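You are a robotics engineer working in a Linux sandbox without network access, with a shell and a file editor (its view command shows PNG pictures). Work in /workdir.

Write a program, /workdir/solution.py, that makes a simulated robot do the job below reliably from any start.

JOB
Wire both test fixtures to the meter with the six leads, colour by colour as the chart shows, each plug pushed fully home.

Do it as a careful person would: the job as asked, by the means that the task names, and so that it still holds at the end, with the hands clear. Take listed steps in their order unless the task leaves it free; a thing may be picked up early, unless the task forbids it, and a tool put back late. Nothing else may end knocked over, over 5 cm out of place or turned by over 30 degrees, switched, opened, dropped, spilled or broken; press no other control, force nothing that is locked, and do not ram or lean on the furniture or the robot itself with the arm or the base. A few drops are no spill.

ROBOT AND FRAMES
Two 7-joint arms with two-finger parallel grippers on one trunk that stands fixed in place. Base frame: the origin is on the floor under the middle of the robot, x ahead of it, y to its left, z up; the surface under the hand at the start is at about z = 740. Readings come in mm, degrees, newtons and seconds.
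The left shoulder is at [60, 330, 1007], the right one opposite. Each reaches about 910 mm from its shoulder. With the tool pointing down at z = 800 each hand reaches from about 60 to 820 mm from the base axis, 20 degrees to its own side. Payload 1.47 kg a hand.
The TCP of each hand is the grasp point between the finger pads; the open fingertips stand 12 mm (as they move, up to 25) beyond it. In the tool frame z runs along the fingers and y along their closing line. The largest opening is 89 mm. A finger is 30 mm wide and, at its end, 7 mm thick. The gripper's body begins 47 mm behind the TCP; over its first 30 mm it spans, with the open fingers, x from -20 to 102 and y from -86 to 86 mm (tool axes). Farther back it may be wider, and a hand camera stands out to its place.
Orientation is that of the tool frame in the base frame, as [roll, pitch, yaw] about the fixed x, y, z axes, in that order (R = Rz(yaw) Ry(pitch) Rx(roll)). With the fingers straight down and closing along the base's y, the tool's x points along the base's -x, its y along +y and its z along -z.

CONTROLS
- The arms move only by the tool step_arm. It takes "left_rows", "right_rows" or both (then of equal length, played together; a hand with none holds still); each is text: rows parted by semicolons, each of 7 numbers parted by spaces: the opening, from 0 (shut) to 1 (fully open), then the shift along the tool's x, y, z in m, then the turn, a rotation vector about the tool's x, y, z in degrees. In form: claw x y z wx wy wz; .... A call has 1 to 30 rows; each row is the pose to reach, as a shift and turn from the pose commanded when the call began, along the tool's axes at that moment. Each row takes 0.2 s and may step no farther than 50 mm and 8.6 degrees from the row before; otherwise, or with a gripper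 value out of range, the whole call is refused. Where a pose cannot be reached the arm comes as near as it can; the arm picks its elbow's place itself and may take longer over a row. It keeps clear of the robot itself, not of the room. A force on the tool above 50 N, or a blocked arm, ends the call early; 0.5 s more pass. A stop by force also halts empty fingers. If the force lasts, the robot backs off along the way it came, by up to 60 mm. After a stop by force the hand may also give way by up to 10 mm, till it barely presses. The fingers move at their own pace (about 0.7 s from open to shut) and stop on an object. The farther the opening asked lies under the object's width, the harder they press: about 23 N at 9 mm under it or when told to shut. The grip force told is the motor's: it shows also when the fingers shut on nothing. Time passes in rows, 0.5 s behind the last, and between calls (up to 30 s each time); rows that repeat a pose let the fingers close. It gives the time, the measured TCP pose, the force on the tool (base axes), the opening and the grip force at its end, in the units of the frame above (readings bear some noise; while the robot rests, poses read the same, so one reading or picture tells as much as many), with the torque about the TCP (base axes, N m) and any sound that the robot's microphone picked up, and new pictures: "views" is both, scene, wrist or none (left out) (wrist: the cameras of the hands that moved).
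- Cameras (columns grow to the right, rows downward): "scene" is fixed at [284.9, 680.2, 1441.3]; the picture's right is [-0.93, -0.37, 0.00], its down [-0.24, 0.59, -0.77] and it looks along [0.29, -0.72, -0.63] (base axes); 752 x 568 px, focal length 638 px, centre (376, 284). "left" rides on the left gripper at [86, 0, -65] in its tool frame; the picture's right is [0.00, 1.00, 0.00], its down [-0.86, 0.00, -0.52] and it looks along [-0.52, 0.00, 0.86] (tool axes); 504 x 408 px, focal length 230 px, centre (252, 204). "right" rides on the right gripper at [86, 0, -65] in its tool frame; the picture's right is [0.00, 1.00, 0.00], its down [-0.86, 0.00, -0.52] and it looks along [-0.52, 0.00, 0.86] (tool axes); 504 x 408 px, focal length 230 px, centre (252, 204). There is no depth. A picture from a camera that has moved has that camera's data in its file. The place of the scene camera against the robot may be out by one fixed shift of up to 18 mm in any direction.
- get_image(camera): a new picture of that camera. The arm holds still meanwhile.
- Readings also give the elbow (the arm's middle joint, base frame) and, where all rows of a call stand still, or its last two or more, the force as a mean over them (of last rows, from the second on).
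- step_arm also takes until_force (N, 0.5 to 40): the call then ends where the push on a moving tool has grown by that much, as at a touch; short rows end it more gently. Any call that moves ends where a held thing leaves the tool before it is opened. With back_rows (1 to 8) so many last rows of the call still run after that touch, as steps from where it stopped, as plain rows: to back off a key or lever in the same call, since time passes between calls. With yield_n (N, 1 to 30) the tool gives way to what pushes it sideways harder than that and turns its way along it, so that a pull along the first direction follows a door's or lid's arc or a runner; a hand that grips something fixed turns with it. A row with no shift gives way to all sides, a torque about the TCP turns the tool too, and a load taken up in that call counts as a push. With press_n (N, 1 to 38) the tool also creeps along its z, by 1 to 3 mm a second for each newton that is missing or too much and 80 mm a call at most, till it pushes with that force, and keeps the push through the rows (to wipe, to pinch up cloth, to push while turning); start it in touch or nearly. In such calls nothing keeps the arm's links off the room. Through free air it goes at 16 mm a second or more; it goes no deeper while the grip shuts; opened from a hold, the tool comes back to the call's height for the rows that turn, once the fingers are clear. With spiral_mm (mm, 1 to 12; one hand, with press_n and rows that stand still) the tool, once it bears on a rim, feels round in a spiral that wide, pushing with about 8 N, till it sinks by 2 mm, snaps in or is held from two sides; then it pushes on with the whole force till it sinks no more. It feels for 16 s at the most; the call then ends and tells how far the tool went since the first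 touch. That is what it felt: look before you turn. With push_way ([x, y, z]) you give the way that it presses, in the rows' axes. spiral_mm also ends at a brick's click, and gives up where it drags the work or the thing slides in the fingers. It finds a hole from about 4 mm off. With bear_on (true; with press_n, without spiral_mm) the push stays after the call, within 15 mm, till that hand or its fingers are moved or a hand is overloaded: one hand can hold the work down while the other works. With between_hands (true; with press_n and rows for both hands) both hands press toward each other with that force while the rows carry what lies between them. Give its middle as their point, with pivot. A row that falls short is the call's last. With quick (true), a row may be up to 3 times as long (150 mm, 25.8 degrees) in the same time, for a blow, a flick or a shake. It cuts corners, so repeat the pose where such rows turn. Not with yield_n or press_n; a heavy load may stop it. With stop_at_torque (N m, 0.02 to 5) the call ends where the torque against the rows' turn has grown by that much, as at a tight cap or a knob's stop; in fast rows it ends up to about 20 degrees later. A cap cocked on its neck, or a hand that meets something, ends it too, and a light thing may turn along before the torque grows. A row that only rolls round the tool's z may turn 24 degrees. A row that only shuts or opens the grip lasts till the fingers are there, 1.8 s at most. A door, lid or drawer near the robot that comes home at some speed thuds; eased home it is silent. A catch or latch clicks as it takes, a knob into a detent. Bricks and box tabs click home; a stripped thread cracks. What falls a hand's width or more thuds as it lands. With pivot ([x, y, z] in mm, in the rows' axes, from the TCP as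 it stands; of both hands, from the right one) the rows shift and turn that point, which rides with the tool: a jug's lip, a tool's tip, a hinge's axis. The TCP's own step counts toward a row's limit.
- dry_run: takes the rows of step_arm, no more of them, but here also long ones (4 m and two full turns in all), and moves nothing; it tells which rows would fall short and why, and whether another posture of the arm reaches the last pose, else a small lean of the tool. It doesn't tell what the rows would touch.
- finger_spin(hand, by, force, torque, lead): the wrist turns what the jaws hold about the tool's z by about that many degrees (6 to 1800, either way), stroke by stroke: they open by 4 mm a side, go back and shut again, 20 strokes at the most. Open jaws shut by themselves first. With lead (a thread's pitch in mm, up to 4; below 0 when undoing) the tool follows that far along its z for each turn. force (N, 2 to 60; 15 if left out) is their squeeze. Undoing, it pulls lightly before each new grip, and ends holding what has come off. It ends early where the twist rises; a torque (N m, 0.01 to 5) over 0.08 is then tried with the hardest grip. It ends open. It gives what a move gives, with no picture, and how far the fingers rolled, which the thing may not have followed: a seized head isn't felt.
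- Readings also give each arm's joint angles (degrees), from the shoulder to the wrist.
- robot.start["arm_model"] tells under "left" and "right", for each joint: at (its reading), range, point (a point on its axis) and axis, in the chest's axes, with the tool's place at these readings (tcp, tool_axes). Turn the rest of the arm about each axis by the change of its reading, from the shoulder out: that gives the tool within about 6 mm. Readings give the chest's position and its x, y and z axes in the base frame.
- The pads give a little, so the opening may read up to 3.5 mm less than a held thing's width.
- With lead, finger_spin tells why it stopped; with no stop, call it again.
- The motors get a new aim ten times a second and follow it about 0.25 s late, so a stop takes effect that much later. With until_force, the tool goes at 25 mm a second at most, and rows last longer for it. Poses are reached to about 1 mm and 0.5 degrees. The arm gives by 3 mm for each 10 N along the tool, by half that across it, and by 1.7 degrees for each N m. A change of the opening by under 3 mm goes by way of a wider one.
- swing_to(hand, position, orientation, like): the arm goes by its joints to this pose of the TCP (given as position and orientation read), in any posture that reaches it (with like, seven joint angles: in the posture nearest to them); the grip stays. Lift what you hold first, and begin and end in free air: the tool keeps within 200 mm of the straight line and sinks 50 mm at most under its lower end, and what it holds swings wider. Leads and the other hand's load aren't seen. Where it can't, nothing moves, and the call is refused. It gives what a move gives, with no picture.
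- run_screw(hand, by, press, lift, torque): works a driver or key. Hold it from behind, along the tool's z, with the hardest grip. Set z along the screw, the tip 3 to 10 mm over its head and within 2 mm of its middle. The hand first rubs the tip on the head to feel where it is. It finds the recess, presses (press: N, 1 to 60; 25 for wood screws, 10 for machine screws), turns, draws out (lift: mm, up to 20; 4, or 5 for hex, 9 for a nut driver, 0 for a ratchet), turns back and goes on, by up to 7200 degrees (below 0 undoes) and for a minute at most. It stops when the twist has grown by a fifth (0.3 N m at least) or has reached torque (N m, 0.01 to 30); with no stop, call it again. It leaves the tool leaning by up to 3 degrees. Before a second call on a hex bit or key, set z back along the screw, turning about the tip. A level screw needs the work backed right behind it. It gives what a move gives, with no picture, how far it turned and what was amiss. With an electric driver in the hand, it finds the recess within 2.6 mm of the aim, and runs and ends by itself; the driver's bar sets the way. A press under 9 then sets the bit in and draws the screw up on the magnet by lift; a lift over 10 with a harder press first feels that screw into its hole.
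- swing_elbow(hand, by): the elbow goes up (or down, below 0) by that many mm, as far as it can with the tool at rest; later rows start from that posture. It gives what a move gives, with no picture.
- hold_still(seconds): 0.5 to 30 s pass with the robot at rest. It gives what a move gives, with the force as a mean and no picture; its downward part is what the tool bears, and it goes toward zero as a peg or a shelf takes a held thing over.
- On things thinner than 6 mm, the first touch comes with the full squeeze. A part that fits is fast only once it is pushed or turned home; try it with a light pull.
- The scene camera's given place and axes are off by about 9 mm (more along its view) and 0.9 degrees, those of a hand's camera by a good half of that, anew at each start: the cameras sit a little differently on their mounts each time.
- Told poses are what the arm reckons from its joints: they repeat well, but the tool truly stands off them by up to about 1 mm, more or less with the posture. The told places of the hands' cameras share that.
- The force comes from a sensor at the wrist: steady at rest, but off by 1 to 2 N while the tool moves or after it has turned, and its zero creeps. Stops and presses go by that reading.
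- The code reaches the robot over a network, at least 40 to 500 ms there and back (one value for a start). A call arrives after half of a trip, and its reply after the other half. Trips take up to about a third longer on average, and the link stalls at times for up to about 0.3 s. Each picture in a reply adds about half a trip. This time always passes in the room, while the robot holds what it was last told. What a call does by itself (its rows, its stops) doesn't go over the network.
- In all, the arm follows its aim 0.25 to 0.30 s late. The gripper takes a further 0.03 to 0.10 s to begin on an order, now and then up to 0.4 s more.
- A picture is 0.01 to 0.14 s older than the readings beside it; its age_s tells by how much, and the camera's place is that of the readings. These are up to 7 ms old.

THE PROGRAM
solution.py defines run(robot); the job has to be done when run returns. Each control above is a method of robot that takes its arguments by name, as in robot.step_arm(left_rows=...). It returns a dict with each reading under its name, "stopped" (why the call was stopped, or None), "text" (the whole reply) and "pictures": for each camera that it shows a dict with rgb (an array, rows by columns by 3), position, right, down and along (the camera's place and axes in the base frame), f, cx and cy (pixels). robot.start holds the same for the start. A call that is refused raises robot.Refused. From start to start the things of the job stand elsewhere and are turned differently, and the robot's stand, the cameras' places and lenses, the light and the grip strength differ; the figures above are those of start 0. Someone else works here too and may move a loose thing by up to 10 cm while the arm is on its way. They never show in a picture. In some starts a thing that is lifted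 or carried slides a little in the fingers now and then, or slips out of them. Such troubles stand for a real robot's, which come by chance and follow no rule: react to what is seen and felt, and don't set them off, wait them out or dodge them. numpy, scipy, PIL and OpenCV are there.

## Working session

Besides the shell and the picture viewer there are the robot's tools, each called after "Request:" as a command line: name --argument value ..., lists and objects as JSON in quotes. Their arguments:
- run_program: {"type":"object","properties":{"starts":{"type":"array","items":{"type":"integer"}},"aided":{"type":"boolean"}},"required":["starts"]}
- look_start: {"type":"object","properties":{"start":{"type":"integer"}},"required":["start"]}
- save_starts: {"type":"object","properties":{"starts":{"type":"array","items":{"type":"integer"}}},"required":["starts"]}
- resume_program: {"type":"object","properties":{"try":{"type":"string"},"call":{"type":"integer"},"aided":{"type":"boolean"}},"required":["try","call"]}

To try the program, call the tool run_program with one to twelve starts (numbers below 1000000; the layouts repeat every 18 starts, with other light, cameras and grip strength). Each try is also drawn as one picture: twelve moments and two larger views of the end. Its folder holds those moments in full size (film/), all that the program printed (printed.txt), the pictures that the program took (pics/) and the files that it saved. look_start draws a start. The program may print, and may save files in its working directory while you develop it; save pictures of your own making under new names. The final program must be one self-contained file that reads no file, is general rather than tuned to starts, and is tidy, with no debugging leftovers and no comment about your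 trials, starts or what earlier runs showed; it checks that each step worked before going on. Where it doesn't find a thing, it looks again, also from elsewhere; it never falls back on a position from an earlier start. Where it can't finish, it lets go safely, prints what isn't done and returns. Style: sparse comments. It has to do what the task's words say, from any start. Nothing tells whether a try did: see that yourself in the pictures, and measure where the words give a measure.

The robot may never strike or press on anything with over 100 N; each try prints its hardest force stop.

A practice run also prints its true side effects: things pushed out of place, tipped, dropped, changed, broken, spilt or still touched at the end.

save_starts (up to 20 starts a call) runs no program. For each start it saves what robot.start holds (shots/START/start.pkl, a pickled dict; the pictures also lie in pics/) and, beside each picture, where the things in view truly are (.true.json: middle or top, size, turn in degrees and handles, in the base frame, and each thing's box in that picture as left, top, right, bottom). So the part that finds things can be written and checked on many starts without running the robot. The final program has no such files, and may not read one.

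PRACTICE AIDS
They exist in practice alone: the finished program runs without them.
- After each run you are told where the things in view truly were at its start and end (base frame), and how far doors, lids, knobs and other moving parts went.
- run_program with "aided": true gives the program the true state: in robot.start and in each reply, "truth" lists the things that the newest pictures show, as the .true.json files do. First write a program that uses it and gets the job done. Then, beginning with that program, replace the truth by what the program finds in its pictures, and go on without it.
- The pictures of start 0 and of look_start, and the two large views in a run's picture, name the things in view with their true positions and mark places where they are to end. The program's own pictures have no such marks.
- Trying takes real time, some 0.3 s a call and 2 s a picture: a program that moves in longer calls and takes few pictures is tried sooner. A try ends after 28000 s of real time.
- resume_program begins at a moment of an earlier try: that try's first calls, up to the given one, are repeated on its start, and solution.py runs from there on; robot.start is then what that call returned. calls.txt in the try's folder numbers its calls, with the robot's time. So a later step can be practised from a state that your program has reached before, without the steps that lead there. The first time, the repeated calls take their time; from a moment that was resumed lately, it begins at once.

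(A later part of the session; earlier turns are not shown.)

View /workdir/tmp/a.png

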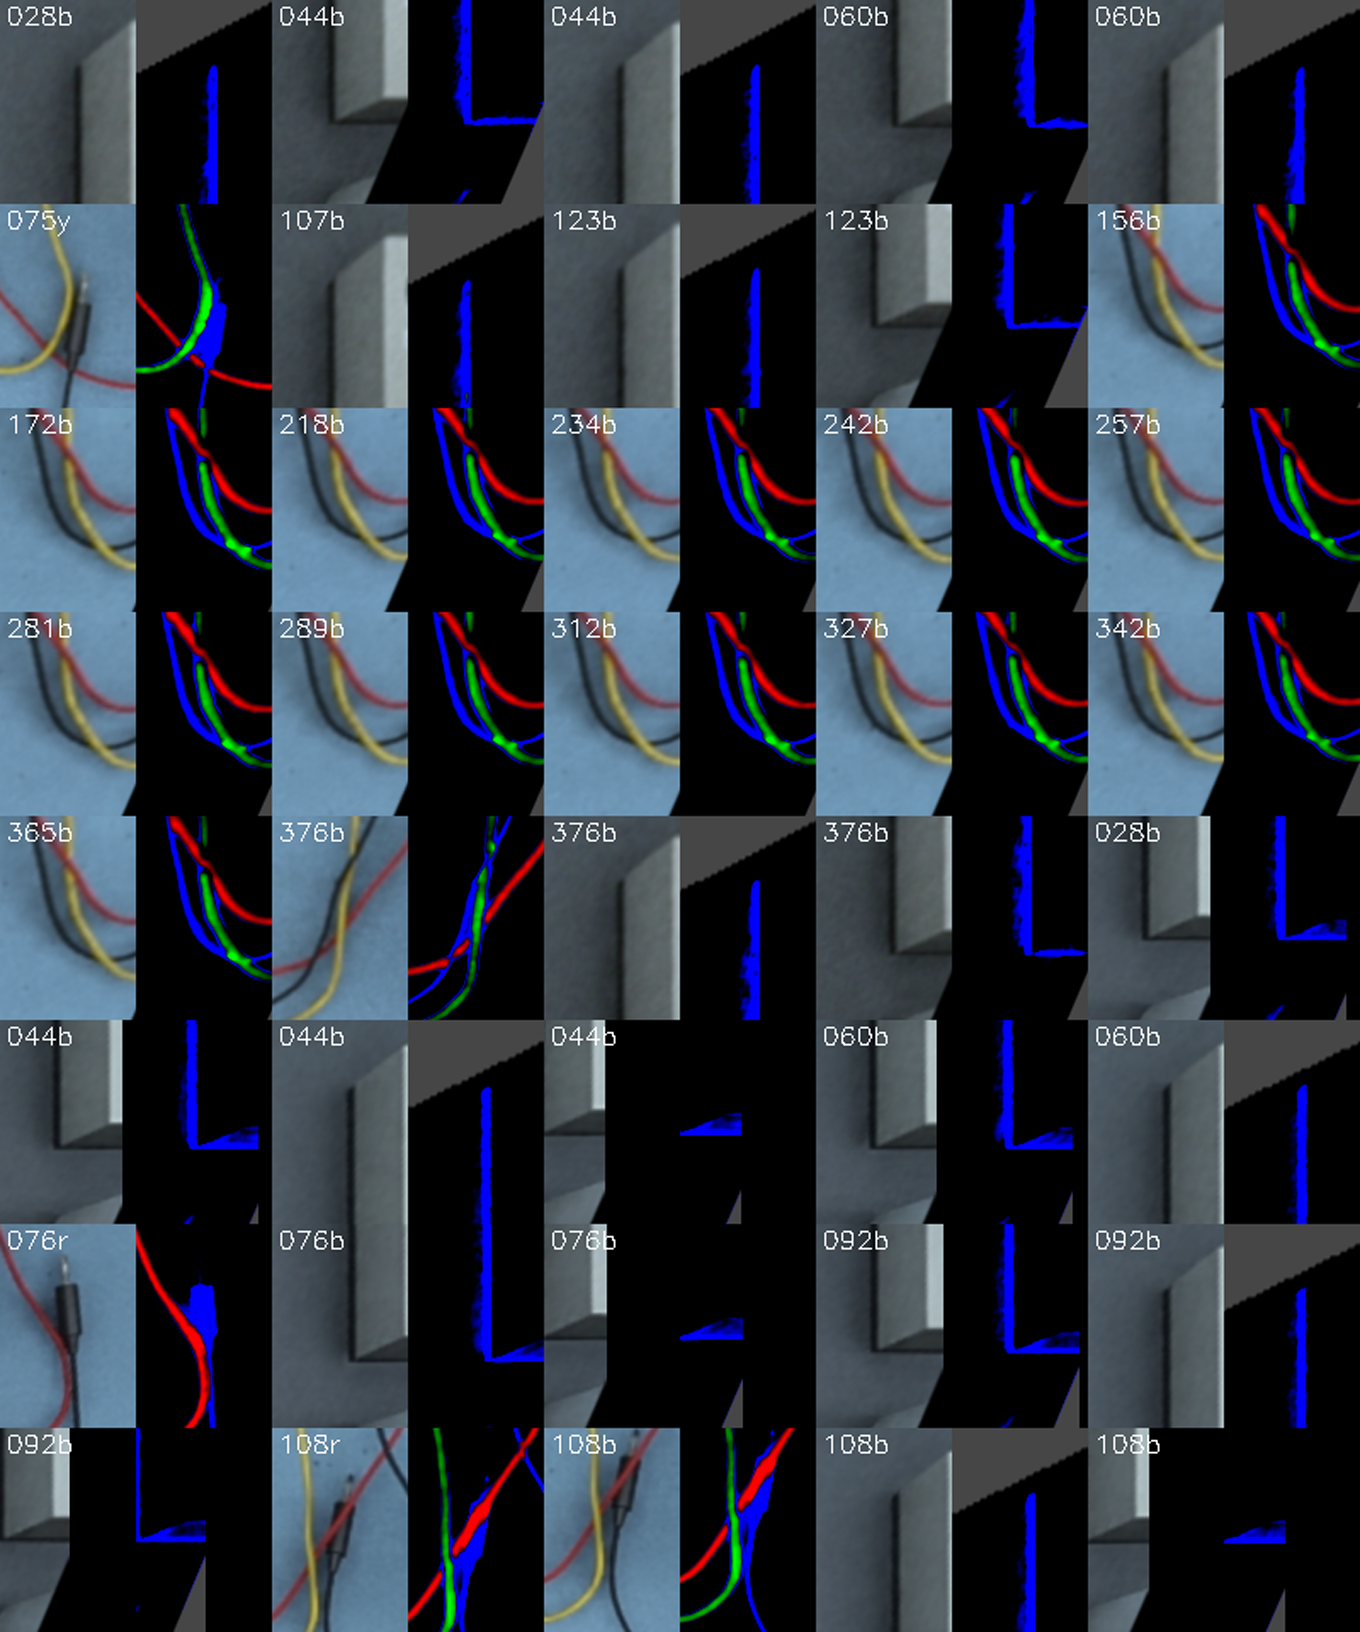

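```bash
cd /workdir && wc -l src/* && cat src/a_head.py src/b_rig.py
```

```text
  101 src/a_head.py
  146 src/b_rig.py
  237 src/c_plug.py
   99 src/d_cable.py
  128 src/e_hand.py
  174 src/f_bench.py
  364 src/g_job.py
   55 src/z_debug.py
 1304 total
"""Wires two test fixtures to the meter with six banana leads. Lengths in mm, angles in degrees."""
import functools
import itertools
import re
from dataclasses import dataclass

import cv2
import numpy as np
from scipy import ndimage
from scipy.optimize import least_squares
from scipy.spatial.transform import Rotation

# The chart: lead colours of each group of sockets, from left to right.
FIXTURE_COLOURS = {"A": ("red", "black", "yellow"), "B": ("yellow", "black", "red")}
METER_COLOURS = ("red", "black", "yellow")

PITCH, RING_R, SOCKET_HEIGHT = 36.0, 10.5, 41.7
PIN, BARREL, TAIL = 18.0, 30.0, 10.5
PIN_R, BARREL_R, TAIL_R, END_R = 2.0, 6.3, 4.5, 2.6
CABLE = 420.0
FINGER_REACH, FINGER_HALF, FINGER_THICK, FULL_OPEN = 24.0, 15.0, 7.0, 89.0
ROUGH_TABLE_Z = 740.0
UP = np.array([0.0, 0.0, 1.0])


class Setback(Exception):
    """A step did not work out."""


def heading(yaw, pitch=0.0):
    a, b = np.radians(yaw), np.radians(pitch)
    return np.array([np.cos(a) * np.cos(b), np.sin(a) * np.cos(b), np.sin(b)])


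def yaw_of(v):
    return float(np.degrees(np.arctan2(v[1], v[0])))


def wrap(angle):
    return (angle + 180.0) % 360.0 - 180.0


def flat_distance(a, b):
    return float(np.hypot(a[0] - b[0], a[1] - b[1]))


def at_height(point, z):
    return np.array([point[0], point[1], z], float)


class View:
    """A hand camera's picture, placed with the estimated error of its mount."""

    def __init__(self, picture, mount, tcp, tool, width):
        self.rgb = np.asarray(picture["rgb"], np.float32)
        self.tcp, self.tool, self.width = tcp, tool, width
        self.f = picture["f"]
        self.centre = np.array([picture["cx"], picture["cy"]]) - 0.5
        self.told_position = np.asarray(picture["position"], float)
        self.told_axes = np.array([picture[k] for k in ("right", "down", "along")], float).T
        self.remount(mount)

    def remount(self, mount):
        self.position = self.told_position + self.told_axes @ mount[:3]
        self.axes = self.told_axes @ Rotation.from_rotvec(mount[3:], degrees=True).as_matrix()
        return self

    def project(self, points):
        q = (points - self.position) @ self.axes
        return q[..., :2] / np.maximum(q[..., 2:], 1.0) * self.f + self.centre

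    def ray(self, pixel):
        return self.axes @ np.append((pixel - self.centre) / self.f, 1.0)

    def sample(self, image, points, outside=np.nan):
        return read_pixels(image, self.project(points), outside)

    def cover(self, solids):
        """Mask of the pixels taken by convex solids, each given by its corners."""
        mask = np.zeros(self.rgb.shape[:2], np.float32)
        for corners in solids:
            pixels = np.clip(self.project(corners), -2e4, 2e4).astype(np.int32)
            cv2.fillConvexPoly(mask, cv2.convexHull(pixels), 1.0)
        return mask

    def fingers(self, margin):
        inner, half = self.width / 2 - margin, FINGER_HALF + margin
        reach = FINGER_REACH - 12 * (self.width / FULL_OPEN) ** 3
        levels = ((reach + margin, 10), (reach - 34, 22), (-47, 70))
        return [self.tcp + np.array([(x, side * y, z) for x in (-half, half) for z, thick in levels
                                     for y in (inner, inner + thick + 2 * margin)]) @ self.tool.T for side in (-1, 1)]


def read_pixels(image, pixels, outside=np.nan):
    grid = np.clip(pixels, -1e4, 1e4).astype(np.float32).reshape(-1, pixels.shape[-2], 2)
    out = cv2.remap(image, grid, None, cv2.INTER_LINEAR, borderValue=(outside,) * 4)
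    return out.reshape(pixels.shape[:-1] + image.shape[2:])


def ramp(value, low, high):
    return np.clip((value - low) / (high - low), 0, 1)


# ---------------------------------------------------------------- meter and fixtures

@dataclass
class Box:
    """An instrument case; centre is the middle of the row of sockets on its front."""
    name: str
    centre: np.ndarray
    yaw: float

    @property
    def is_meter(self):
        return self.name == "meter"

    @property
    def offsets(self):
        return PITCH * np.array([3, 2, 1, -1, -2, -3] if self.is_meter else [1, 0, -1])

    @property
    def size(self):
        """Half width, depth, and height over the sockets."""
        return (134.0, 160.0, 68.0) if self.is_meter else (68.0, 120.0, 38.0)

    def sockets(self):
        return self.centre + np.outer(self.offsets, heading(self.yaw + 90))

    def corners(self, margin=0.0):
        half, depth, top = self.size
        return np.array([self.centre + d * heading(self.yaw) + s * heading(self.yaw + 90) + h * UP
                         for d in (-margin, depth) for s in (-half - margin, half + margin)
                         for h in (-SOCKET_HEIGHT, top)])

    def distance(self, points):
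        """Level distance of points from the case."""
        half, depth, _ = self.size
        q = points[..., :2] - self.centre[:2]
        d, s = q @ heading(self.yaw)[:2], q @ heading(self.yaw + 90)[:2]
        return np.hypot(np.maximum(np.maximum(-d, d - depth), 0), np.maximum(np.abs(s) - half, 0))


def panel_template(box, cell):
    """A coarse drawing of a case's front, and the heights of its rows."""
    paint = {"red": (0.9, 0.2, 0.2), "black": (0.17, 0.17, 0.2), "yellow": (1.05, 0.9, 0.15), None: (0.55, 0.58, 0.65)}
    half = box.size[0] - 6
    heights = np.arange(44.0 if box.is_meter else 34.0, -33, -cell)
    s, h = np.meshgrid(np.arange(-half, half + 0.1, cell), heights)
    image = np.ones(s.shape + (3,), np.float32)
    for offset, colour in zip(box.offsets, METER_COLOURS * 2 if box.is_meter else [None] * 3):
        image[np.hypot(s - offset, h) < RING_R] = paint[colour]
        image[np.hypot(s - offset, h) < 2.5] = 0.25
        image[(np.abs(s - offset) < 4.5) & (np.abs(h + 21) < 6)] = 0.65
    if box.is_meter:
        image[(np.abs(np.abs(s) - 2 * PITCH) < 40) & (np.abs(h - 30.5) < 9.5)] = 0.17
    else:
        image[(np.abs(s) < 39) & (h > 24)] = 0.62
    return cv2.GaussianBlur(image, (0, 0), 0.7), heights


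def find_panel(view, name, around, depth_range, side_range, yaws):
    """Sweeps upright planes through the picture; gives the best match and its score."""
    cell = 2.0
    template, heights = panel_template(Box(name, around, 0.0), cell)
    half = (template.shape[1] - 1) * cell / 2
    sides = np.arange(-side_range - half, side_range + half, cell)
    best = (None, 0.0)
    for yaw in yaws:
        ahead, left = heading(yaw), heading(yaw + 90)
        strip = around + sides[None, :, None] * left + heights[:, None, None] * UP
        for depth in np.arange(-depth_range, depth_range, 3.0):
            seen = view.sample(view.rgb, strip + depth * ahead, 0.0)
            scores = cv2.matchTemplate(seen, template, cv2.TM_CCOEFF_NORMED)[0]
            for k in np.argsort(-scores)[:1]:
                if scores[k] > best[1] and seen[:, k:k + template.shape[1]].std() > 4:
                    best = (Box(name, around + depth * ahead + (sides[k] + half) * left, float(yaw)), scores[k])
    return best


def find_rings(view, box, search):
    """Pixel centres of those socket rings of a case that lie in full view, by their index."""
    blue = np.ascontiguousarray(view.rgb[..., 2])
    left = heading(box.yaw + 90)
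    turn = np.linspace(0, 2 * np.pi, 40, endpoint=False)
    spokes = np.outer(np.cos(turn), left) + np.outer(np.sin(turn), UP)
    steps = np.arange(-search, search + 0.1)
    shifts = (steps[:, None, None] * left + steps[None, :, None] * UP).reshape(-1, 3)
    radii = np.arange(RING_R - 3.5, RING_R + 3.5, 0.1)
    shape = np.c_[np.ones(len(turn)), np.cos(turn), np.sin(turn), np.cos(2 * turn), np.sin(2 * turn)]
    found = {}
    for index, point in enumerate(box.sockets()):
        outer, inner = (view.sample(blue, (point + shifts)[:, None] + r * spokes) for r in (RING_R + 2.5, RING_R - 2.5))
        contrast = np.percentile(np.nan_to_num(np.log((outer + 5) / (inner + 5))), 15, axis=1)
        if contrast.max() < 0.08:
            continue
        point = point + shifts[contrast.argmax()]
        for _ in range(3):
            profiles = view.sample(blue, point + radii[None, :, None] * spokes[:, None], 0.0)
            edge = radii[ndimage.gaussian_filter1d(profiles, 6, axis=1, order=1, mode="nearest").argmax(axis=1)]
            fit = np.linalg.lstsq(shape, edge, rcond=None)[0]
            point = point + fit[1] * left + fit[2] * UP
        if np.std(edge - shape @ fit) < 0.45 and abs(fit[0] - RING_R) < 1.0 and np.hypot(*fit[3:]) < 0.8:
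            found[index] = view.project(point)
    return found


def adjust(sightings, boxes, mount):
    """Fits a camera's mount and the cases' places to ring sightings: (view, case name, rings)."""
    names = list(boxes)
    begin = np.r_[mount, boxes[names[0]].centre[2], np.ravel([[*boxes[n].centre[:2], boxes[n].yaw] for n in names])]

    def placed(x):
        return {n: Box(n, at_height(row, x[6]), row[2]) for n, row in zip(names, x[7:].reshape(-1, 3))}

    def misses(x):
        cases = placed(x)
        return np.concatenate([(view.remount(x[:6]).project(cases[name].sockets()[list(rings)])
                                - list(rings.values())).ravel() for view, name, rings in sightings])

    def residuals(x):
        return np.r_[misses(x) / 0.3, x[:3] / 3.5, x[3:6] / 0.4, (x[6] - ROUGH_TABLE_Z - SOCKET_HEIGHT) / 3,
                     (x[7:] - begin[7:]) / 30]

    x = least_squares(residuals, begin, loss="soft_l1").x
    return x[:6], placed(x), float(np.percentile(np.abs(misses(x)), 80))


def find_hole(view, point, yaw, ring_is_black):
    """The socket's hole near the expected point, at the same height; None if it isn't seen."""
    left = heading(yaw + 90)
    s, h = np.meshgrid(*[np.arange(-4.5, 4.6, 0.3)] * 2)
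    r = np.hypot(s, h)
    keep = (r < 4.5) & (h > -2.6)
    rim = 1.0 if ring_is_black else 0.7
    model = rim * ramp(r, 1.6, 2.8) + (-1.0 if ring_is_black else 0.3) * ramp(r, 2.7, 3.9)
    model = model[keep] - model[keep].mean()
    steps = np.arange(-3.5, 3.6, 0.2)
    centres = point + (steps[:, None, None] * left + steps[None, :, None] * UP).reshape(-1, 3)
    patch = np.outer(s[keep], left) + np.outer(h[keep], UP)
    seen = view.sample(0.7 * view.rgb[..., 0] + 0.3 * view.rgb[..., 1], centres[:, None] + patch, 0.0)
    seen = seen - seen.mean(axis=1, keepdims=True)
    scores = seen @ model / (np.linalg.norm(seen, axis=1) * np.linalg.norm(model) + 1e-6)
    LOG("      hole score %.2f" % scores.max())  # DEBUG
    if scores.max() < 0.55:
        return None
    ray = view.ray(view.project(centres[scores.argmax()]))
    return view.position + ray * (point[2] - view.position[2]) / ray[2]
```

```bash
cd /workdir && cat src/c_plug.py src/d_cable.py
```

```text
# ---------------------------------------------------------------- plugs and cables

COLOURS = ("red", "yellow", "black")
PLUG_SCORE = 0.4
MAT_RGB = np.array([112.0, 152.0, 182.0], np.float32)
UNMIX = np.linalg.inv(np.array([MAT_RGB, [190, 42, 48], [200, 180, 30]])).astype(np.float32)


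@dataclass
class Plug:
    """shoulder is where the pin leaves the barrel; yaw and pitch are those of the pin."""
    colour: str
    shoulder: np.ndarray
    yaw: float
    pitch: float = 0.0
    score: float = 0.0

    @staticmethod
    def around(colour, middle, yaw, pitch=0.0):
        return Plug(colour, middle + BARREL / 2 * heading(yaw, pitch), wrap(yaw), pitch)

    def at(self, along):
        return self.shoulder + np.multiply.outer(along, heading(self.yaw, self.pitch))

    @property
    def middle(self):
        return self.at(-BARREL / 2)

    def place(self, points):
        frame = np.array([heading(self.yaw, self.pitch), heading(self.yaw + 90), heading(self.yaw, self.pitch + 90)])
        return self.shoulder + points @ frame

    def solids(self, margin=0.0):
        return [self.place(turned([(x, r + margin) for x, r in part])) for part in PLUG_PARTS]


PLUG_PARTS = ([(0, PIN_R), (PIN - 5, PIN_R), (PIN - 1, 1.4), (PIN, 0.6)],
              [(0, BARREL_R - 0.6), (-0.6, BARREL_R), (0.6 - BARREL, BARREL_R), (-BARREL, BARREL_R - 0.6)],
              [(-BARREL, TAIL_R), (-BARREL - TAIL, END_R)],
              [(-BARREL - TAIL + 1, END_R), (-BARREL - TAIL - 15, END_R + 3)])


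def turned(profile):
    turn = np.linspace(0, 2 * np.pi, 32, endpoint=False)
    return np.concatenate([np.c_[np.full(32, x), r * np.cos(turn), r * np.sin(turn)] for x, r in profile])


def outline(view, plug, front=PIN):
    """The plug's silhouette up to front: points in its own frame, outward picture normals, and which are the pin's."""
    solids = [turned(part) for part in PLUG_PARTS]
    pixels = [view.project(plug.place(s)).astype(np.float32) for s in solids]
    rims = [cv2.convexHull(p, returnPoints=False)[:, 0] for p in pixels]
    spacing = 1.2 * view.f / max((plug.middle - view.position) @ view.axes[:, 2], 20)
    points, normals, pin = [], [], []
    for k in range(3):
        rim = np.append(rims[k], rims[k][0])
        sides = np.diff(pixels[k][rim], axis=0)
        lengths = np.linalg.norm(sides, axis=1) + 1e-6
        run = np.r_[0, np.cumsum(lengths)]
        for s in np.arange(0, run[-1], spacing):
            i = min(np.searchsorted(run, s, "right") - 1, len(sides) - 1)
            share = (s - run[i]) / lengths[i]
            pixel = tuple(map(float, pixels[k][rim[i]] + share * sides[i]))
            if all(cv2.pointPolygonTest(pixels[j][rims[j]], pixel, True) < -0.3 * spacing for j in range(4) if j != k):
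                points.append(solids[k][rim[i]] * (1 - share) + solids[k][rim[i + 1]] * share)
                normals.append(np.array([sides[i, 1], -sides[i, 0]]) / lengths[i])
                pin.append(k == 0)
    keep = np.array(points)[:, 0] <= front
    return np.array(points)[keep], np.array(normals)[keep], np.array(pin)[keep]


def balanced(view):
    """The picture with the blue mat brought to its usual colour."""
    pixels = view.rgb[::4, ::4].reshape(-1, 3)
    blueness = (pixels[:, 2] - pixels[:, 0]) / (pixels.sum(axis=1) + 60)
    mat = pixels[blueness >= 0.6 * np.percentile(blueness, 90) - 1e-6]
    return view.rgb * (MAT_RGB / np.maximum(np.percentile(mat, 65, axis=0), 1)).astype(np.float32)


def dips(image, bottom, least):
    """How far each cell has sunk from its surroundings toward the bottom value, as a share."""
    ground = cv2.morphologyEx(cv2.GaussianBlur(image, (0, 0), 2), cv2.MORPH_CLOSE, np.ones((29, 29), np.uint8))
    return (ground - image) / np.maximum(ground - bottom, least)


def ridges(tint):
    disc = cv2.getStructuringElement(cv2.MORPH_ELLIPSE, (13, 13))
    return ramp(cv2.morphologyEx(np.maximum(tint, 0).astype(np.float32), cv2.MORPH_TOPHAT, disc), 0.3, 1.0)


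class Plan:
    """A picture redrawn from above, 1 mm to the cell, with soft masks of each colour's bodies and thin lines."""

    def __init__(self, view, z, solids, reach):
        self.view, self.z = view, z
        self.origin = np.round(view.position[:2]) - reach
        cells = np.arange(2.0 * reach)
        x, y = np.meshgrid(cells + self.origin[0], cells + self.origin[1])
        pixels = view.project(np.dstack([x, y, np.full(x.shape, z)]))
        self.seen = 1 - read_pixels(view.cover(solids + view.fingers(3.0)), pixels, 1.0)
        self.rgb = cv2.GaussianBlur(read_pixels(balanced(view), pixels, 0.0), (0, 0), 0.6)
        parts = self.rgb @ UNMIX
        total = parts.sum(axis=2) + 0.04
        red, yellow = parts[..., 1] / total, parts[..., 2] / total
        self.masks = {"red": ramp(red - yellow, 0.2, 0.6), "yellow": ramp(yellow - red, 0.22, 0.55)}
        darkness = np.maximum(dips(np.minimum(cv2.cvtColor(self.rgb, cv2.COLOR_RGB2GRAY), 150), 38, 25) - 0.05,
                              dips(np.maximum(self.rgb[..., 2] - 0.8 * self.rgb[..., 0], 10), 15, 40))
        self.masks["black"] = ramp(darkness, 0.52, 0.78) * ramp(np.abs(red - yellow), 0.3, 0.15)
        self.masks["black"] *= ramp(self.rgb[..., 0], 125, 100)
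        for colour in COLOURS:
            self.masks[colour] = (self.masks[colour] * self.seen).astype(np.float32)
        tints = {"red": (red - yellow) / 0.35, "yellow": (yellow - red) / 0.25,
                 "black": darkness / 0.55 * ramp(np.abs(red - yellow), 0.25, 0.12) * ramp(self.rgb[..., 0], 125, 100)}
        self.lines = {colour: ridges(tint) * self.seen for colour, tint in tints.items()}
        self.any = np.maximum.reduce([*self.masks.values(), self.lines["red"], self.lines["yellow"]])

    def read(self, image, points):
        return read_pixels(image, points[..., :2] - self.origin, 0.0)

    def shadow(self, pixels):
        """Where the rays through these pixels meet the plane."""
        view = self.view
        rays = np.c_[(pixels - view.centre) / view.f, np.ones(len(pixels))] @ view.axes.T
        return view.position + rays * (self.z - view.position[2]) / np.minimum(rays[:, 2:], -1e-3)

    def match(self, plug, shifts):
        """How well the plug explains the mask of its colour, for each of these shifts."""
        view, mask = self.view, self.masks[plug.colour]
        points, normals, pin = outline(view, plug)
        scale = view.f / ((plug.middle - view.position) @ view.axes[:, 2])
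        edge, out = view.project(plug.place(points[~pin])), normals[~pin] * scale

        def mean(image, pixels):
            return self.read(image, self.shadow(pixels)[None] + shifts[:, None]).mean(axis=1)

        def on_axis(start, end):
            return view.project(plug.at(np.linspace(start, end, 8)))

        inside = 0.6 * mean(mask, edge - 1.5 * out) + 0.4 * mean(self.any, edge - 1.5 * out)
        cable = mean(mask, on_axis(-BARREL - TAIL, -BARREL - TAIL - 22)) - mean(mask, on_axis(PIN - 6, PIN + 14))
        return 0.8 * (inside - mean(mask, edge + 1.8 * out)) + 0.2 * cable

    def plugs(self, colour, near=None):
        """The loose plugs of one colour, the best match first."""
        steps = np.arange(-8, 8.1, 1.0)
        shifts = np.array([(x, y, 0) for x in steps for y in steps])

        def tried(middle, yaw):
            plug = Plug.around(colour, middle, yaw)
            scores = self.match(plug, shifts)
            return Plug(colour, plug.shoulder + shifts[scores.argmax()], plug.yaw, 0.0, float(scores.max()))

        body = cv2.GaussianBlur(self.masks[colour], (0, 0), 5)
        rows, columns = np.nonzero((body > 0.42) & (body == ndimage.maximum_filter(body, 13)))
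        spots = [at_height(self.origin + (columns[k], rows[k]), self.z) for k in np.argsort(-body[rows, columns])]
        found = []
        for spot in [s for s in spots if near is None or flat_distance(s, near) < 28][:16]:
            rough = sorted((tried(spot, yaw) for yaw in range(0, 360, 15)), key=lambda p: -p.score)[:3]
            found.append(max(rough + [tried(spot, p.yaw + d) for p in rough for d in (-5, 5)], key=lambda p: p.score))
        kept = []
        for plug in sorted(found, key=lambda p: -p.score):
            if plug.score > PLUG_SCORE and all(flat_distance(plug.middle, k.middle) > 11 for k in kept):
                kept.append(plug)
        return kept


def edge_images(view, colour):
    """Two pictures that brighten outward across the edge of the barrel and of the pin."""
    rgb = cv2.GaussianBlur(balanced(view), (0, 0), 0.7) + 8
    pin = np.log(rgb[..., 2] / rgb[..., 0])
    if colour == "black":
        return np.log(np.maximum(0.5 * (rgb[..., 1] + rgb[..., 2] - rgb[..., 0]), 4)) * 0.7, pin
    other = rgb[..., 2] if colour == "yellow" else rgb[..., 1]
    return (other - rgb[..., 0]) / 130, pin


def seek_outline(views, plug, shifts, turns=(0,), pitches=(0,), front=PIN):
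    """Of all these changes to the plug's pose, the one that puts its outline best on the pictures' edges."""
    images = [edge_images(view, plug.colour) for view in views]
    tried = []
    for turn, pitch in itertools.product(turns, pitches):
        trial = Plug.around(plug.colour, plug.middle, plug.yaw + turn, plug.pitch + pitch)
        scores = -0.001 * (np.linalg.norm(shifts, axis=1) + abs(pitch))
        for view, (body, metal) in zip(views, images):
            points, normals, pin = outline(view, trial, front)
            pixels = view.project(trial.place(points) + shifts[:, None])
            steps = [read_pixels(image, pixels + 1.5 * normals) - read_pixels(image, pixels - 1.5 * normals)
                     for image in (metal, body)]
            scores = scores + np.tanh(np.nan_to_num(np.where(pin, 2 * steps[0], steps[1]))).mean(axis=1) / len(views)
        tried.append(Plug(plug.colour, trial.shoulder + shifts[scores.argmax()], trial.yaw, trial.pitch, scores.max()))
    return max(tried, key=lambda p: p.score)


def lattice(*spans):
    """All sums of steps along some directions, each given as (direction, first, last, spacing)."""
    rows = [np.outer(np.arange(first, last + spacing / 2, spacing), way) for way, first, last, spacing in spans]
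    return np.array([np.sum(steps, axis=0) for steps in itertools.product(*rows)])


def fit_outline(view, plug, axes, spreads, search, front=PIN):
    """Moves the plug along the given axes (x, y, z, yaw, pitch) till its outline lies on the picture's edges.

    The score of the result is the share of the barrel's outline that was found."""
    images = edge_images(view, plug.colour)
    axes, spreads = np.asarray(axes, float), np.asarray(spreads, float)
    scale = view.f / ((plug.middle - view.position) @ view.axes[:, 2])

    def moved(x):
        d = x @ axes
        return Plug.around(plug.colour, plug.middle + d[:3], plug.yaw + d[3], plug.pitch + d[4])

    x = np.zeros(len(axes))
    for span in (search, search * 0.7, 1.5, 1.0):
        points, normals, pin = outline(view, moved(x), front)
        pixels = view.project(moved(x).place(points))
        steps = np.arange(-span * scale - 2, span * scale + 2, 0.1)
        lines = pixels[:, None] + steps[None, :, None] * normals[:, None]
        profiles = np.where(pin[:, None], read_pixels(images[1], lines), read_pixels(images[0], lines))
        slopes = np.nan_to_num(ndimage.gaussian_filter1d(profiles, 6, axis=1, order=1, mode="nearest")) * 10
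        peaks = (slopes * np.exp(-0.5 * (steps / (span * scale)) ** 2)).argmax(axis=1)
        for _ in range(6):
            around = np.clip(peaks[:, None] + [0, -1, 1], 0, len(steps) - 1)
            peaks = around[np.arange(len(peaks)), np.take_along_axis(slopes, around, 1).argmax(axis=1)]
        weights = ramp(slopes[np.arange(len(peaks)), peaks], 0.02, 0.1) * np.where(pin, 0.6, 1.0)
        edges = pixels + steps[peaks, None] * normals

        def misses(x):
            return ((view.project(moved(x).place(points)) - edges) * normals).sum(axis=1)

        for _ in range(2):
            trust = weights / np.sqrt(1 + (misses(x) / (0.5 * span * scale)) ** 2)
            x = least_squares(lambda x: np.r_[misses(x) * trust / 0.7, x / spreads], x, max_nfev=8).x
    result = moved(x)
    result.score = float(np.mean(((np.abs(misses(x)) < max(1.0, 0.6 * scale)) & (weights > 0.2))[~pin]))
    return result


TRACE_STEP = 5.0
TRACE_TURNS = np.array([0.0, -4, 4, -9, 9, -16, 16, -26, 26])


def cable_start(plan, plug):
    """Where the cable leaves the plug in the plan, and its direction there."""
    tail, behind = plan.shadow(plan.view.project(plug.at(-BARREL - TAIL - np.array([0.0, 10.0]))))
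    return tail[:2], yaw_of(behind - tail)


def follow(plan, plug, length):
    """Beam search along a plug's cable. Yields after each step the paths, their directions and mean support."""
    support = np.maximum(cv2.GaussianBlur(plan.lines[plug.colour], (0, 0), 0.8), 0.45 * (plan.any + 1 - plan.seen))
    start, yaw = cable_start(plan, plug)
    paths, yaws, totals = start[None, None], np.array([yaw]), np.zeros(1)
    for count in range(1, int(length / TRACE_STEP) + 1):
        parents = np.repeat(np.arange(len(yaws)), len(TRACE_TURNS))
        turns = np.tile(TRACE_TURNS, len(yaws))
        yaws = yaws[parents] + turns
        points = paths[parents, -1] + TRACE_STEP * np.c_[np.cos(np.radians(yaws)), np.sin(np.radians(yaws))]
        totals = totals[parents] + plan.read(support, points) - (turns / 30) ** 2
        order = np.argsort(-totals)
        cells = np.round(np.c_[points / 3, yaws % 360 / 12]) @ [1e6, 1e2, 1]
        keep = order[np.sort(np.unique(cells[order], return_index=True)[1])[:700]]
        paths = np.concatenate([paths[parents[keep]], points[keep, None]], axis=1)
        yaws, totals = yaws[keep], totals[keep]
        yield paths, yaws, totals / count


def trace(plan, plug, length):
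    """The likeliest course of the first stretch of a plug's cable, and its support."""
    *_, (paths, _, supports) = follow(plan, plug, length)
    return paths[0], float(supports[0])


def links(plan, seated, others):
    """For each of the other plugs, the support for a whole cable that runs there from the seated one."""
    ends = [cable_start(plan, other) for other in others]
    length = CABLE + (cable_start(plan, seated)[0] - seated.at(-BARREL - TAIL)[:2]) @ heading(seated.yaw)[:2]
    best = np.zeros(len(others))
    for paths, yaws, supports in follow(plan, seated, length + 50):
        misfit = abs((paths.shape[1] - 1) * TRACE_STEP - length)
        for k, (point, yaw) in enumerate(ends):
            there = (np.linalg.norm(paths[:, -1] - point, axis=1) < 5) & (np.abs(wrap(yaws - yaw - 180)) < 40)
            if misfit < 80 and there.any():
                best[k] = max(best[k], supports[there].max() - 0.3 * (misfit / 70) ** 2)
    return best


def course(plan, plug):
    """A plug and its half of the lead, as a line."""
    return spaced([plug.at(PIN), plug.at(-BARREL), *trace(plan, plug, CABLE / 2)[0]])


class Room:
    """Tells how far a place is from everything but the given plug and the start of its cable."""

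    def __init__(self, plan, plug, length):
        self.plan = plan
        self.cable = trace(plan, plug, length)[0]
        taken = (plan.any > 0.5).astype(np.uint8)
        for solid in plug.solids(3.0)[:3]:
            corners = plan.shadow(plan.view.project(solid))[:, :2] - plan.origin
            cv2.fillConvexPoly(taken, cv2.convexHull(np.round(corners).astype(np.int32)), 0)
        cv2.polylines(taken, [np.round(self.cable - plan.origin).astype(np.int32)], False, 0, 9)
        _, labels, stats, _ = cv2.connectedComponentsWithStats(taken)
        taken[stats[labels, cv2.CC_STAT_AREA] < 25] = 0
        self.distance = cv2.distanceTransform(1 - taken, cv2.DIST_L2, 3)

    def around(self, point, yaw, opening, ahead=FINGER_HALF):
        """The gap beside fingers that stand here; below zero, something lies under or between them."""
        half = opening / 2 + FINGER_THICK
        spine = point + np.outer(np.linspace(half - FINGER_HALF - 5, ahead - half + 5, 8), heading(yaw))
        return float(self.plan.read(self.distance, spine).min()) - half


def lie(seated, other, loose):
    """The U that a lead forms from a seated plug to its other plug, and the latter, turned if it is loose."""
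    back, left = -heading(seated.yaw), heading(seated.yaw + 90)
    knee = seated.at(-BARREL - TAIL - 25)
    end = other.middle if loose else other.at(-BARREL - TAIL - 25)
    apart = (end - knee) @ left
    bend = knee + np.outer((0.42 if loose else 0.5) * apart + np.copysign(22, apart) * np.array([-1, 1]), left)
    depths = np.linspace(max((end - knee) @ back, 0), 260, 20)
    lengths = [44 + flat_distance(knee, bend[0] + d * back) + flat_distance(end, bend[1] + d * back) for d in depths]
    bend = bend + np.interp(CABLE if loose else CABLE - 50, lengths, depths) * back
    if loose:
        other = Plug.around(other.colour, end, yaw_of(end - bend[1]))
    return spaced([seated.shoulder, knee, *bend, end, other.at(PIN)]), other


def spaced(corners):
    """Evenly spaced points along a line, seen from above."""
    corners = np.array([corner[:2] for corner in corners])
    run = np.r_[0, np.cumsum(np.linalg.norm(np.diff(corners, axis=0), axis=1))]
    steps = np.arange(0, run[-1], TRACE_STEP)
    return np.c_[np.interp(steps, run, corners[:, 0]), np.interp(steps, run, corners[:, 1])]
```

```bash
cd /workdir && cat src/e_hand.py src/f_bench.py
```

```text
# ---------------------------------------------------------------- arms

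WRIST_TO_TCP = 247.0


def tool_axes(yaw, tilt):
    """Fingers down, the camera looking along yaw, the fingertips swung forward by tilt."""
    return Rotation.from_euler("ZY", [yaw, -tilt], degrees=True).as_matrix() @ np.diag([-1.0, 1.0, -1.0])


@dataclass
class Pose:
    """nip is the point between the ends of the fingers."""
    nip: np.ndarray
    yaw: float
    tilt: float

    @property
    def axes(self):
        return tool_axes(self.yaw, self.tilt)

    @property
    def tcp(self):
        return self.nip - FINGER_REACH * self.axes[:, 2]

    def shifted(self, shift):
        return Pose(self.nip + shift, self.yaw, self.tilt)

    def at_height(self, z):
        return Pose(at_height(self.nip, z), self.yaw, self.tilt)

    def toward(self, other, share):
        return Pose(self.nip + share * (other.nip - self.nip), self.yaw + share * (other.yaw - self.yaw),
                    self.tilt + share * (other.tilt - self.tilt))


def camera_pose(position, yaw, tilt):
    return Pose(position + tool_axes(yaw, tilt) @ [-86.0, 0.0, 65.0 + FINGER_REACH], yaw, tilt)


class Hand:
    """One arm, with its own camera's measure of the cases and the table."""

    def __init__(self, robot, side):
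        self.robot, self.side = robot, side
        self.sign = 1 if side == "left" else -1
        self.shoulder = np.add(robot.start["chest position"], robot.start["arm_model"][side]["point"][0])
        self.mount = np.zeros(6)
        self.boxes = {}
        self.table = ROUGH_TABLE_Z
        self.sounds = ""
        self.read(robot.start)
        self.opening = self.width

    def read(self, reply):
        self.tcp = np.array(reply[self.side + "_position"], float)
        self.axes = Rotation.from_euler("xyz", reply[self.side + "_orientation"], degrees=True).as_matrix()
        self.force = np.array(reply.get(self.side + "_mean force", reply[self.side + "_ft_force"]), float)
        self.width = reply[self.side + "_width"]
        self.stopped = reply["stopped"]
        self.sounds += " ".join(re.findall(r"heard: (.*)", reply["text"]))

    def own_yaw(self, yaw):
        """The same direction, reached by turning the way that this wrist has room."""
        return wrap(yaw - 60 * self.sign) + 60 * self.sign

    @property
    def pose(self):
        ahead = -self.axes[:, 0]
        return Pose(self.tcp + FINGER_REACH * self.axes[:, 2], self.own_yaw(yaw_of(ahead)),
                    float(np.degrees(np.arcsin(ahead[2]))))

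    def rows(self, poses):
        rows = []
        for pose in poses:
            shift = (pose.tcp - self.tcp) @ self.axes / 1000
            turn = Rotation.from_matrix(self.axes.T @ pose.axes).as_rotvec(degrees=True)
            rows.append(" ".join(f"{v:.5f}" for v in (min(self.opening / FULL_OPEN, 1.0), *shift, *turn)))
        return {self.side + "_rows": ";".join(rows)}

    def can_take(self, pose):
        """Whether the pose lies within the arm's stretch and the wrist's twist."""
        wrist = pose.tcp - WRIST_TO_TCP * pose.axes[:, 2] - self.shoulder
        return 200 < np.linalg.norm(wrist) < 700 and -40 < self.sign * (pose.yaw - yaw_of(wrist)) < 220

    def send(self, goals, step, settle, **options):
        poses, last = [], self.pose
        for goal in goals:
            turn = np.hypot(goal.yaw - last.yaw, goal.tilt - last.tilt)
            count = int(max(np.linalg.norm(goal.nip - last.nip) / step, turn / 7.5)) + 1
            poses += [last.toward(goal, (k + 1) / count) for k in range(count)]
            last = goal
        poses += [last] * settle
        for first in range(0, len(poses), 30):
            self.read(self.robot.step_arm(**self.rows(poses[first:first + 30]), **options))
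            MOVED(self, poses[first:first + 30][-1], options)  # DEBUG
            if self.stopped:
                break

    def move(self, *goals, opening=None, step=40.0, settle=0):
        """Goes through the goals on straight lines."""
        if opening is not None:
            self.opening = opening
        self.send(goals, step, settle)
        if self.stopped:
            raise Setback(self.stopped)
        if np.linalg.norm(self.pose.nip - goals[-1].nip) > 6 or abs(wrap(self.pose.yaw - goals[-1].yaw)) > 4:
            raise Setback("the arm fell short")

    def feel(self, *goals, force, step=3.0):
        """Goes slowly till it meets that force; tells whether it did."""
        self.send(goals, step, 0, until_force=force)
        return bool(self.stopped)

    def set_opening(self, opening):
        self.opening = opening
        row = f"{min(opening / FULL_OPEN, 1.0):.4f} 0 0 0 0 0 0"
        self.read(self.robot.step_arm(**{self.side + "_rows": row}))

    @property
    def holds_plug(self):
        return self.opening == 0 and 11.0 < self.width < 14.4

    def look(self):
        picture = self.robot.get_image(camera=self.side)["pictures"][self.side]
        return View(picture, self.mount, self.tcp, self.axes, self.width)


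# ---------------------------------------------------------------- the bench and the order of work

NIP_BEHIND_SHOULDER = 18.5
PLUG_OPENING, CABLE_OPENING = 20.0, 12.0
HAND_HULL = np.array([(x, y, z) for z, half, front, back in ((24, 18, -15, 15), (-10, 30, -15, 15), (-47, 75, -20, 102))
                      for x in np.linspace(front, back, 4) for y in np.linspace(-half, half, 7)])


@dataclass(eq=False)
class Socket:
    side: str
    box: str
    index: int
    colour: str
    filled: bool = False

    def __str__(self):
        place = f"meter {self.side}" if self.box == "meter" else f"fixture {self.side}{self.index + 1}"
        return f"{self.colour} plug at {place}"


def grip_pose(hand, plug, tilt):
    nip = plug.at(-NIP_BEHIND_SHOULDER) + (FINGER_HALF * np.sin(np.radians(tilt)) - BARREL_R) * UP
    return Pose(nip, hand.own_yaw(plug.yaw), tilt)


def room_for(room, plug):
    return room.around(plug.at(-NIP_BEHIND_SHOULDER), plug.yaw, PLUG_OPENING, NIP_BEHIND_SHOULDER + 10)


class Bench:
    """The cases, their sockets, and what the hands can do among them."""

    def __init__(self, hands):
        self.hands = hands
        self.boxes = {}
        self.sockets = []
        for first, side in ((0, "A"), (3, "B")):
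            self.sockets += [Socket(side, side, k, colour) for k, colour in enumerate(FIXTURE_COLOURS[side])]
            self.sockets += [Socket(side, "meter", first + k, colour) for k, colour in enumerate(METER_COLOURS)]

    def pair(self, side, colour):
        return [s for s in self.sockets if (s.side, s.colour) == (side, colour)]

    def open_colours(self, side):
        return [colour for colour in COLOURS if not all(s.filled for s in self.pair(side, colour))]

    def seat(self, socket, hand=None):
        """A plug that is home in this socket, as the given hand measures it."""
        hand = hand or self.hands[socket.side]
        box = hand.boxes.get(socket.box, self.boxes[socket.box])
        return Plug(socket.colour, at_height(box.sockets()[socket.index], hand.table + SOCKET_HEIGHT), box.yaw)

    def seated(self):
        return [self.seat(socket) for socket in self.sockets if socket.filled]

    def plan(self, hand, reach):
        solids = [box.corners(4) for box in self.boxes.values()]
        solids += [solid for plug in self.seated() for solid in plug.solids(2.5)[1:3]]
        return Plan(hand.look(), hand.table + BARREL_R, solids, reach)

    def clearance(self, points):
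        return min([float(np.min(box.distance(points))) for box in self.boxes.values()], default=0.0)

    def admits(self, hand, pose):
        """Whether the hand can stand on the table in this pose, clear of the cases and of plugs that are home."""
        if not hand.can_take(pose):
            return False
        hull = pose.tcp + HAND_HULL @ pose.axes.T
        low = hull[HAND_HULL[:, 2] > -20, None, :2]
        return self.clearance(hull) > 5 and all(
            np.linalg.norm(low - plug.at(np.linspace(0, -BARREL - TAIL, 6))[:, :2], axis=2).min() > BARREL_R + 2
            for plug in self.seated())

    def way(self, plug, socket):
        """The hand and its pose for taking the plug straight to the socket, or None."""
        own = self.hands[socket.side]
        for hand, tilt in sorted(itertools.product(self.hands.values(), (6, 10, 14, 18)),
                                 key=lambda option: option[1] + 9 * (option[0] is not own)):
            pose = grip_pose(hand, plug, tilt)
            if hand.can_take(grip_pose(hand, self.seat(socket), tilt)) and self.admits(hand, pose):
                return hand, pose
        return None

    def holds(self, hand, plug, cable):
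        """The poses and openings in which the hand can take hold of a lead, from its plug backward."""
        line = spaced([plug.at(-NIP_BEHIND_SHOULDER + 2 * TRACE_STEP), *cable])
        for k in range(2, len(line) - 2):
            along = yaw_of(line[k - 2] - line[k + 2])
            on_plug = k * TRACE_STEP < 50
            poses = (Pose(at_height(line[k], hand.table + FINGER_HALF * np.sin(np.radians(tilt))),
                          hand.own_yaw(along + turn), tilt)
                     for turn in ((0, 180) if on_plug else (0, 20, -20, 180)) for tilt in (2, 8, 14))
            pose = next((pose for pose in poses if self.admits(hand, pose)), None)
            if pose:
                yield pose, PLUG_OPENING if on_plug else CABLE_OPENING

    def free_spot(self, room, plug, socket, hand, hold):
        """Where the hand must bring its hold for the plug to lie free and within reach."""
        meter = self.boxes["meter"]
        anchors = [self.seat(s).shoulder for s in self.pair(socket.side, socket.colour) if s.filled]
        spots = [at_height(meter.centre - d * heading(meter.yaw) + s * heading(meter.yaw + 90), plug.middle[2])
                 for d in range(50, 270, 8) for s in range(-420, 421, 8)]
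        spots = [p for p in spots if flat_distance(p, plug.middle) > 20 and all(flat_distance(p, a) < 340 for a in anchors)]
        spots.sort(key=lambda p: flat_distance(p, plug.middle) + max((p - plug.middle) @ heading(plug.yaw), 0))
        pivot = plug.at(-CABLE / 2)
        for margin, spot in itertools.product((10, 3), spots):
            turn = np.clip(wrap(yaw_of(spot - pivot) - plug.yaw), -60, 60)
            if room_for(room, Plug.around(plug.colour, spot, plug.yaw + turn)) < margin:
                continue
            goal = Pose(spot + Rotation.from_euler("z", turn, degrees=True).apply(hold.nip - plug.middle),
                        hold.yaw + turn, hold.tilt)
            if self.admits(hand, goal) and all(self.way(Plug.around(plug.colour, spot, plug.yaw + turn + spring), socket)
                                               for spring in (-8, 8)):
                return goal
        raise Setback("no free spot for the plug")


@dataclass(eq=False)
class Stage:
    """How a lead lies, and the moves open to it: (plug, socket, next stage, cost)."""
    line: np.ndarray
    moves: list


def crowding(plug, line):
    gap = np.linalg.norm(plug.at(np.array([-22.0, -12.0, 0.0]))[:, None, :2] - line, axis=2).min()
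    return 0.7 * ramp(gap, 26, 17) + 0.3 * ramp(gap, 50, 20)


def first_stage(bench, side, plan, plugs):
    """The ways to finish one lead, from its loose plugs."""
    sockets = bench.pair(side, plugs[0].colour)
    empty = [s for s in sockets if not s.filled]
    ends = plugs + [bench.seat(s) for s in sockets if s.filled]
    halves = [course(plan, end) for end in ends]

    def effort(plug, socket):
        way = bench.way(plug, socket)
        return abs(plug.yaw) / 300 + (0.15 * (way[0] is not bench.hands[side]) if way else 1.3)

    done = Stage(lie(*map(bench.seat, sockets), False)[0], [])
    moves = []
    for (k, plug), socket in itertools.product(enumerate(plugs), empty):
        cost, after = effort(plug, socket) + sum(crowding(plug, h) for h in halves if h is not halves[k]), done
        if len(plugs) == 2:
            mate, last = plugs[1 - k], empty[1 - empty.index(socket)]
            seat = bench.seat(socket)
            line, turned_mate = lie(seat, mate, True)
            crossed = (plug.middle - mate.middle) @ (seat.shoulder - bench.seat(last).shoulder) < 0
            cost += 0.6 * crossed + ramp(flat_distance(seat.middle, mate.middle), 260, 380)
            after = Stage(line, [(turned_mate, last, done,
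                                  effort(turned_mate, last) + crowding(turned_mate, line[:len(line) // 2]))])
        moves.append((plug, socket, after, cost))
    return Stage(np.concatenate(halves), moves)


def best_move(stages, penalty):
    """The first move of the order in which the fewest plugs get covered by leads before their turn."""
    def options(state):
        for k, stage in enumerate(state):
            others = state[:k] + state[k + 1:]
            for plug, socket, after, cost in stage.moves:
                cost += sum(crowding(plug, other.line) + 0.04 * (len(other.moves) == 1) for other in others)
                yield cost + rest(state[:k] + (after,) + state[k + 1:]), plug, socket

    @functools.lru_cache(maxsize=None)
    def rest(state):
        return min((option[0] for option in options(state)), default=0.0)

    LOG("  plan", " ".join("%s%.0f>%s%d:%.2f" % (p.colour[0], p.middle[1], s.box[0], s.index, c) for c, p, s in sorted(options(tuple(stages)), key=lambda o: o[0])[:4]))  # DEBUG
    return min(options(tuple(stages)), key=lambda option: option[0] + penalty(option[1]))[1:]
```

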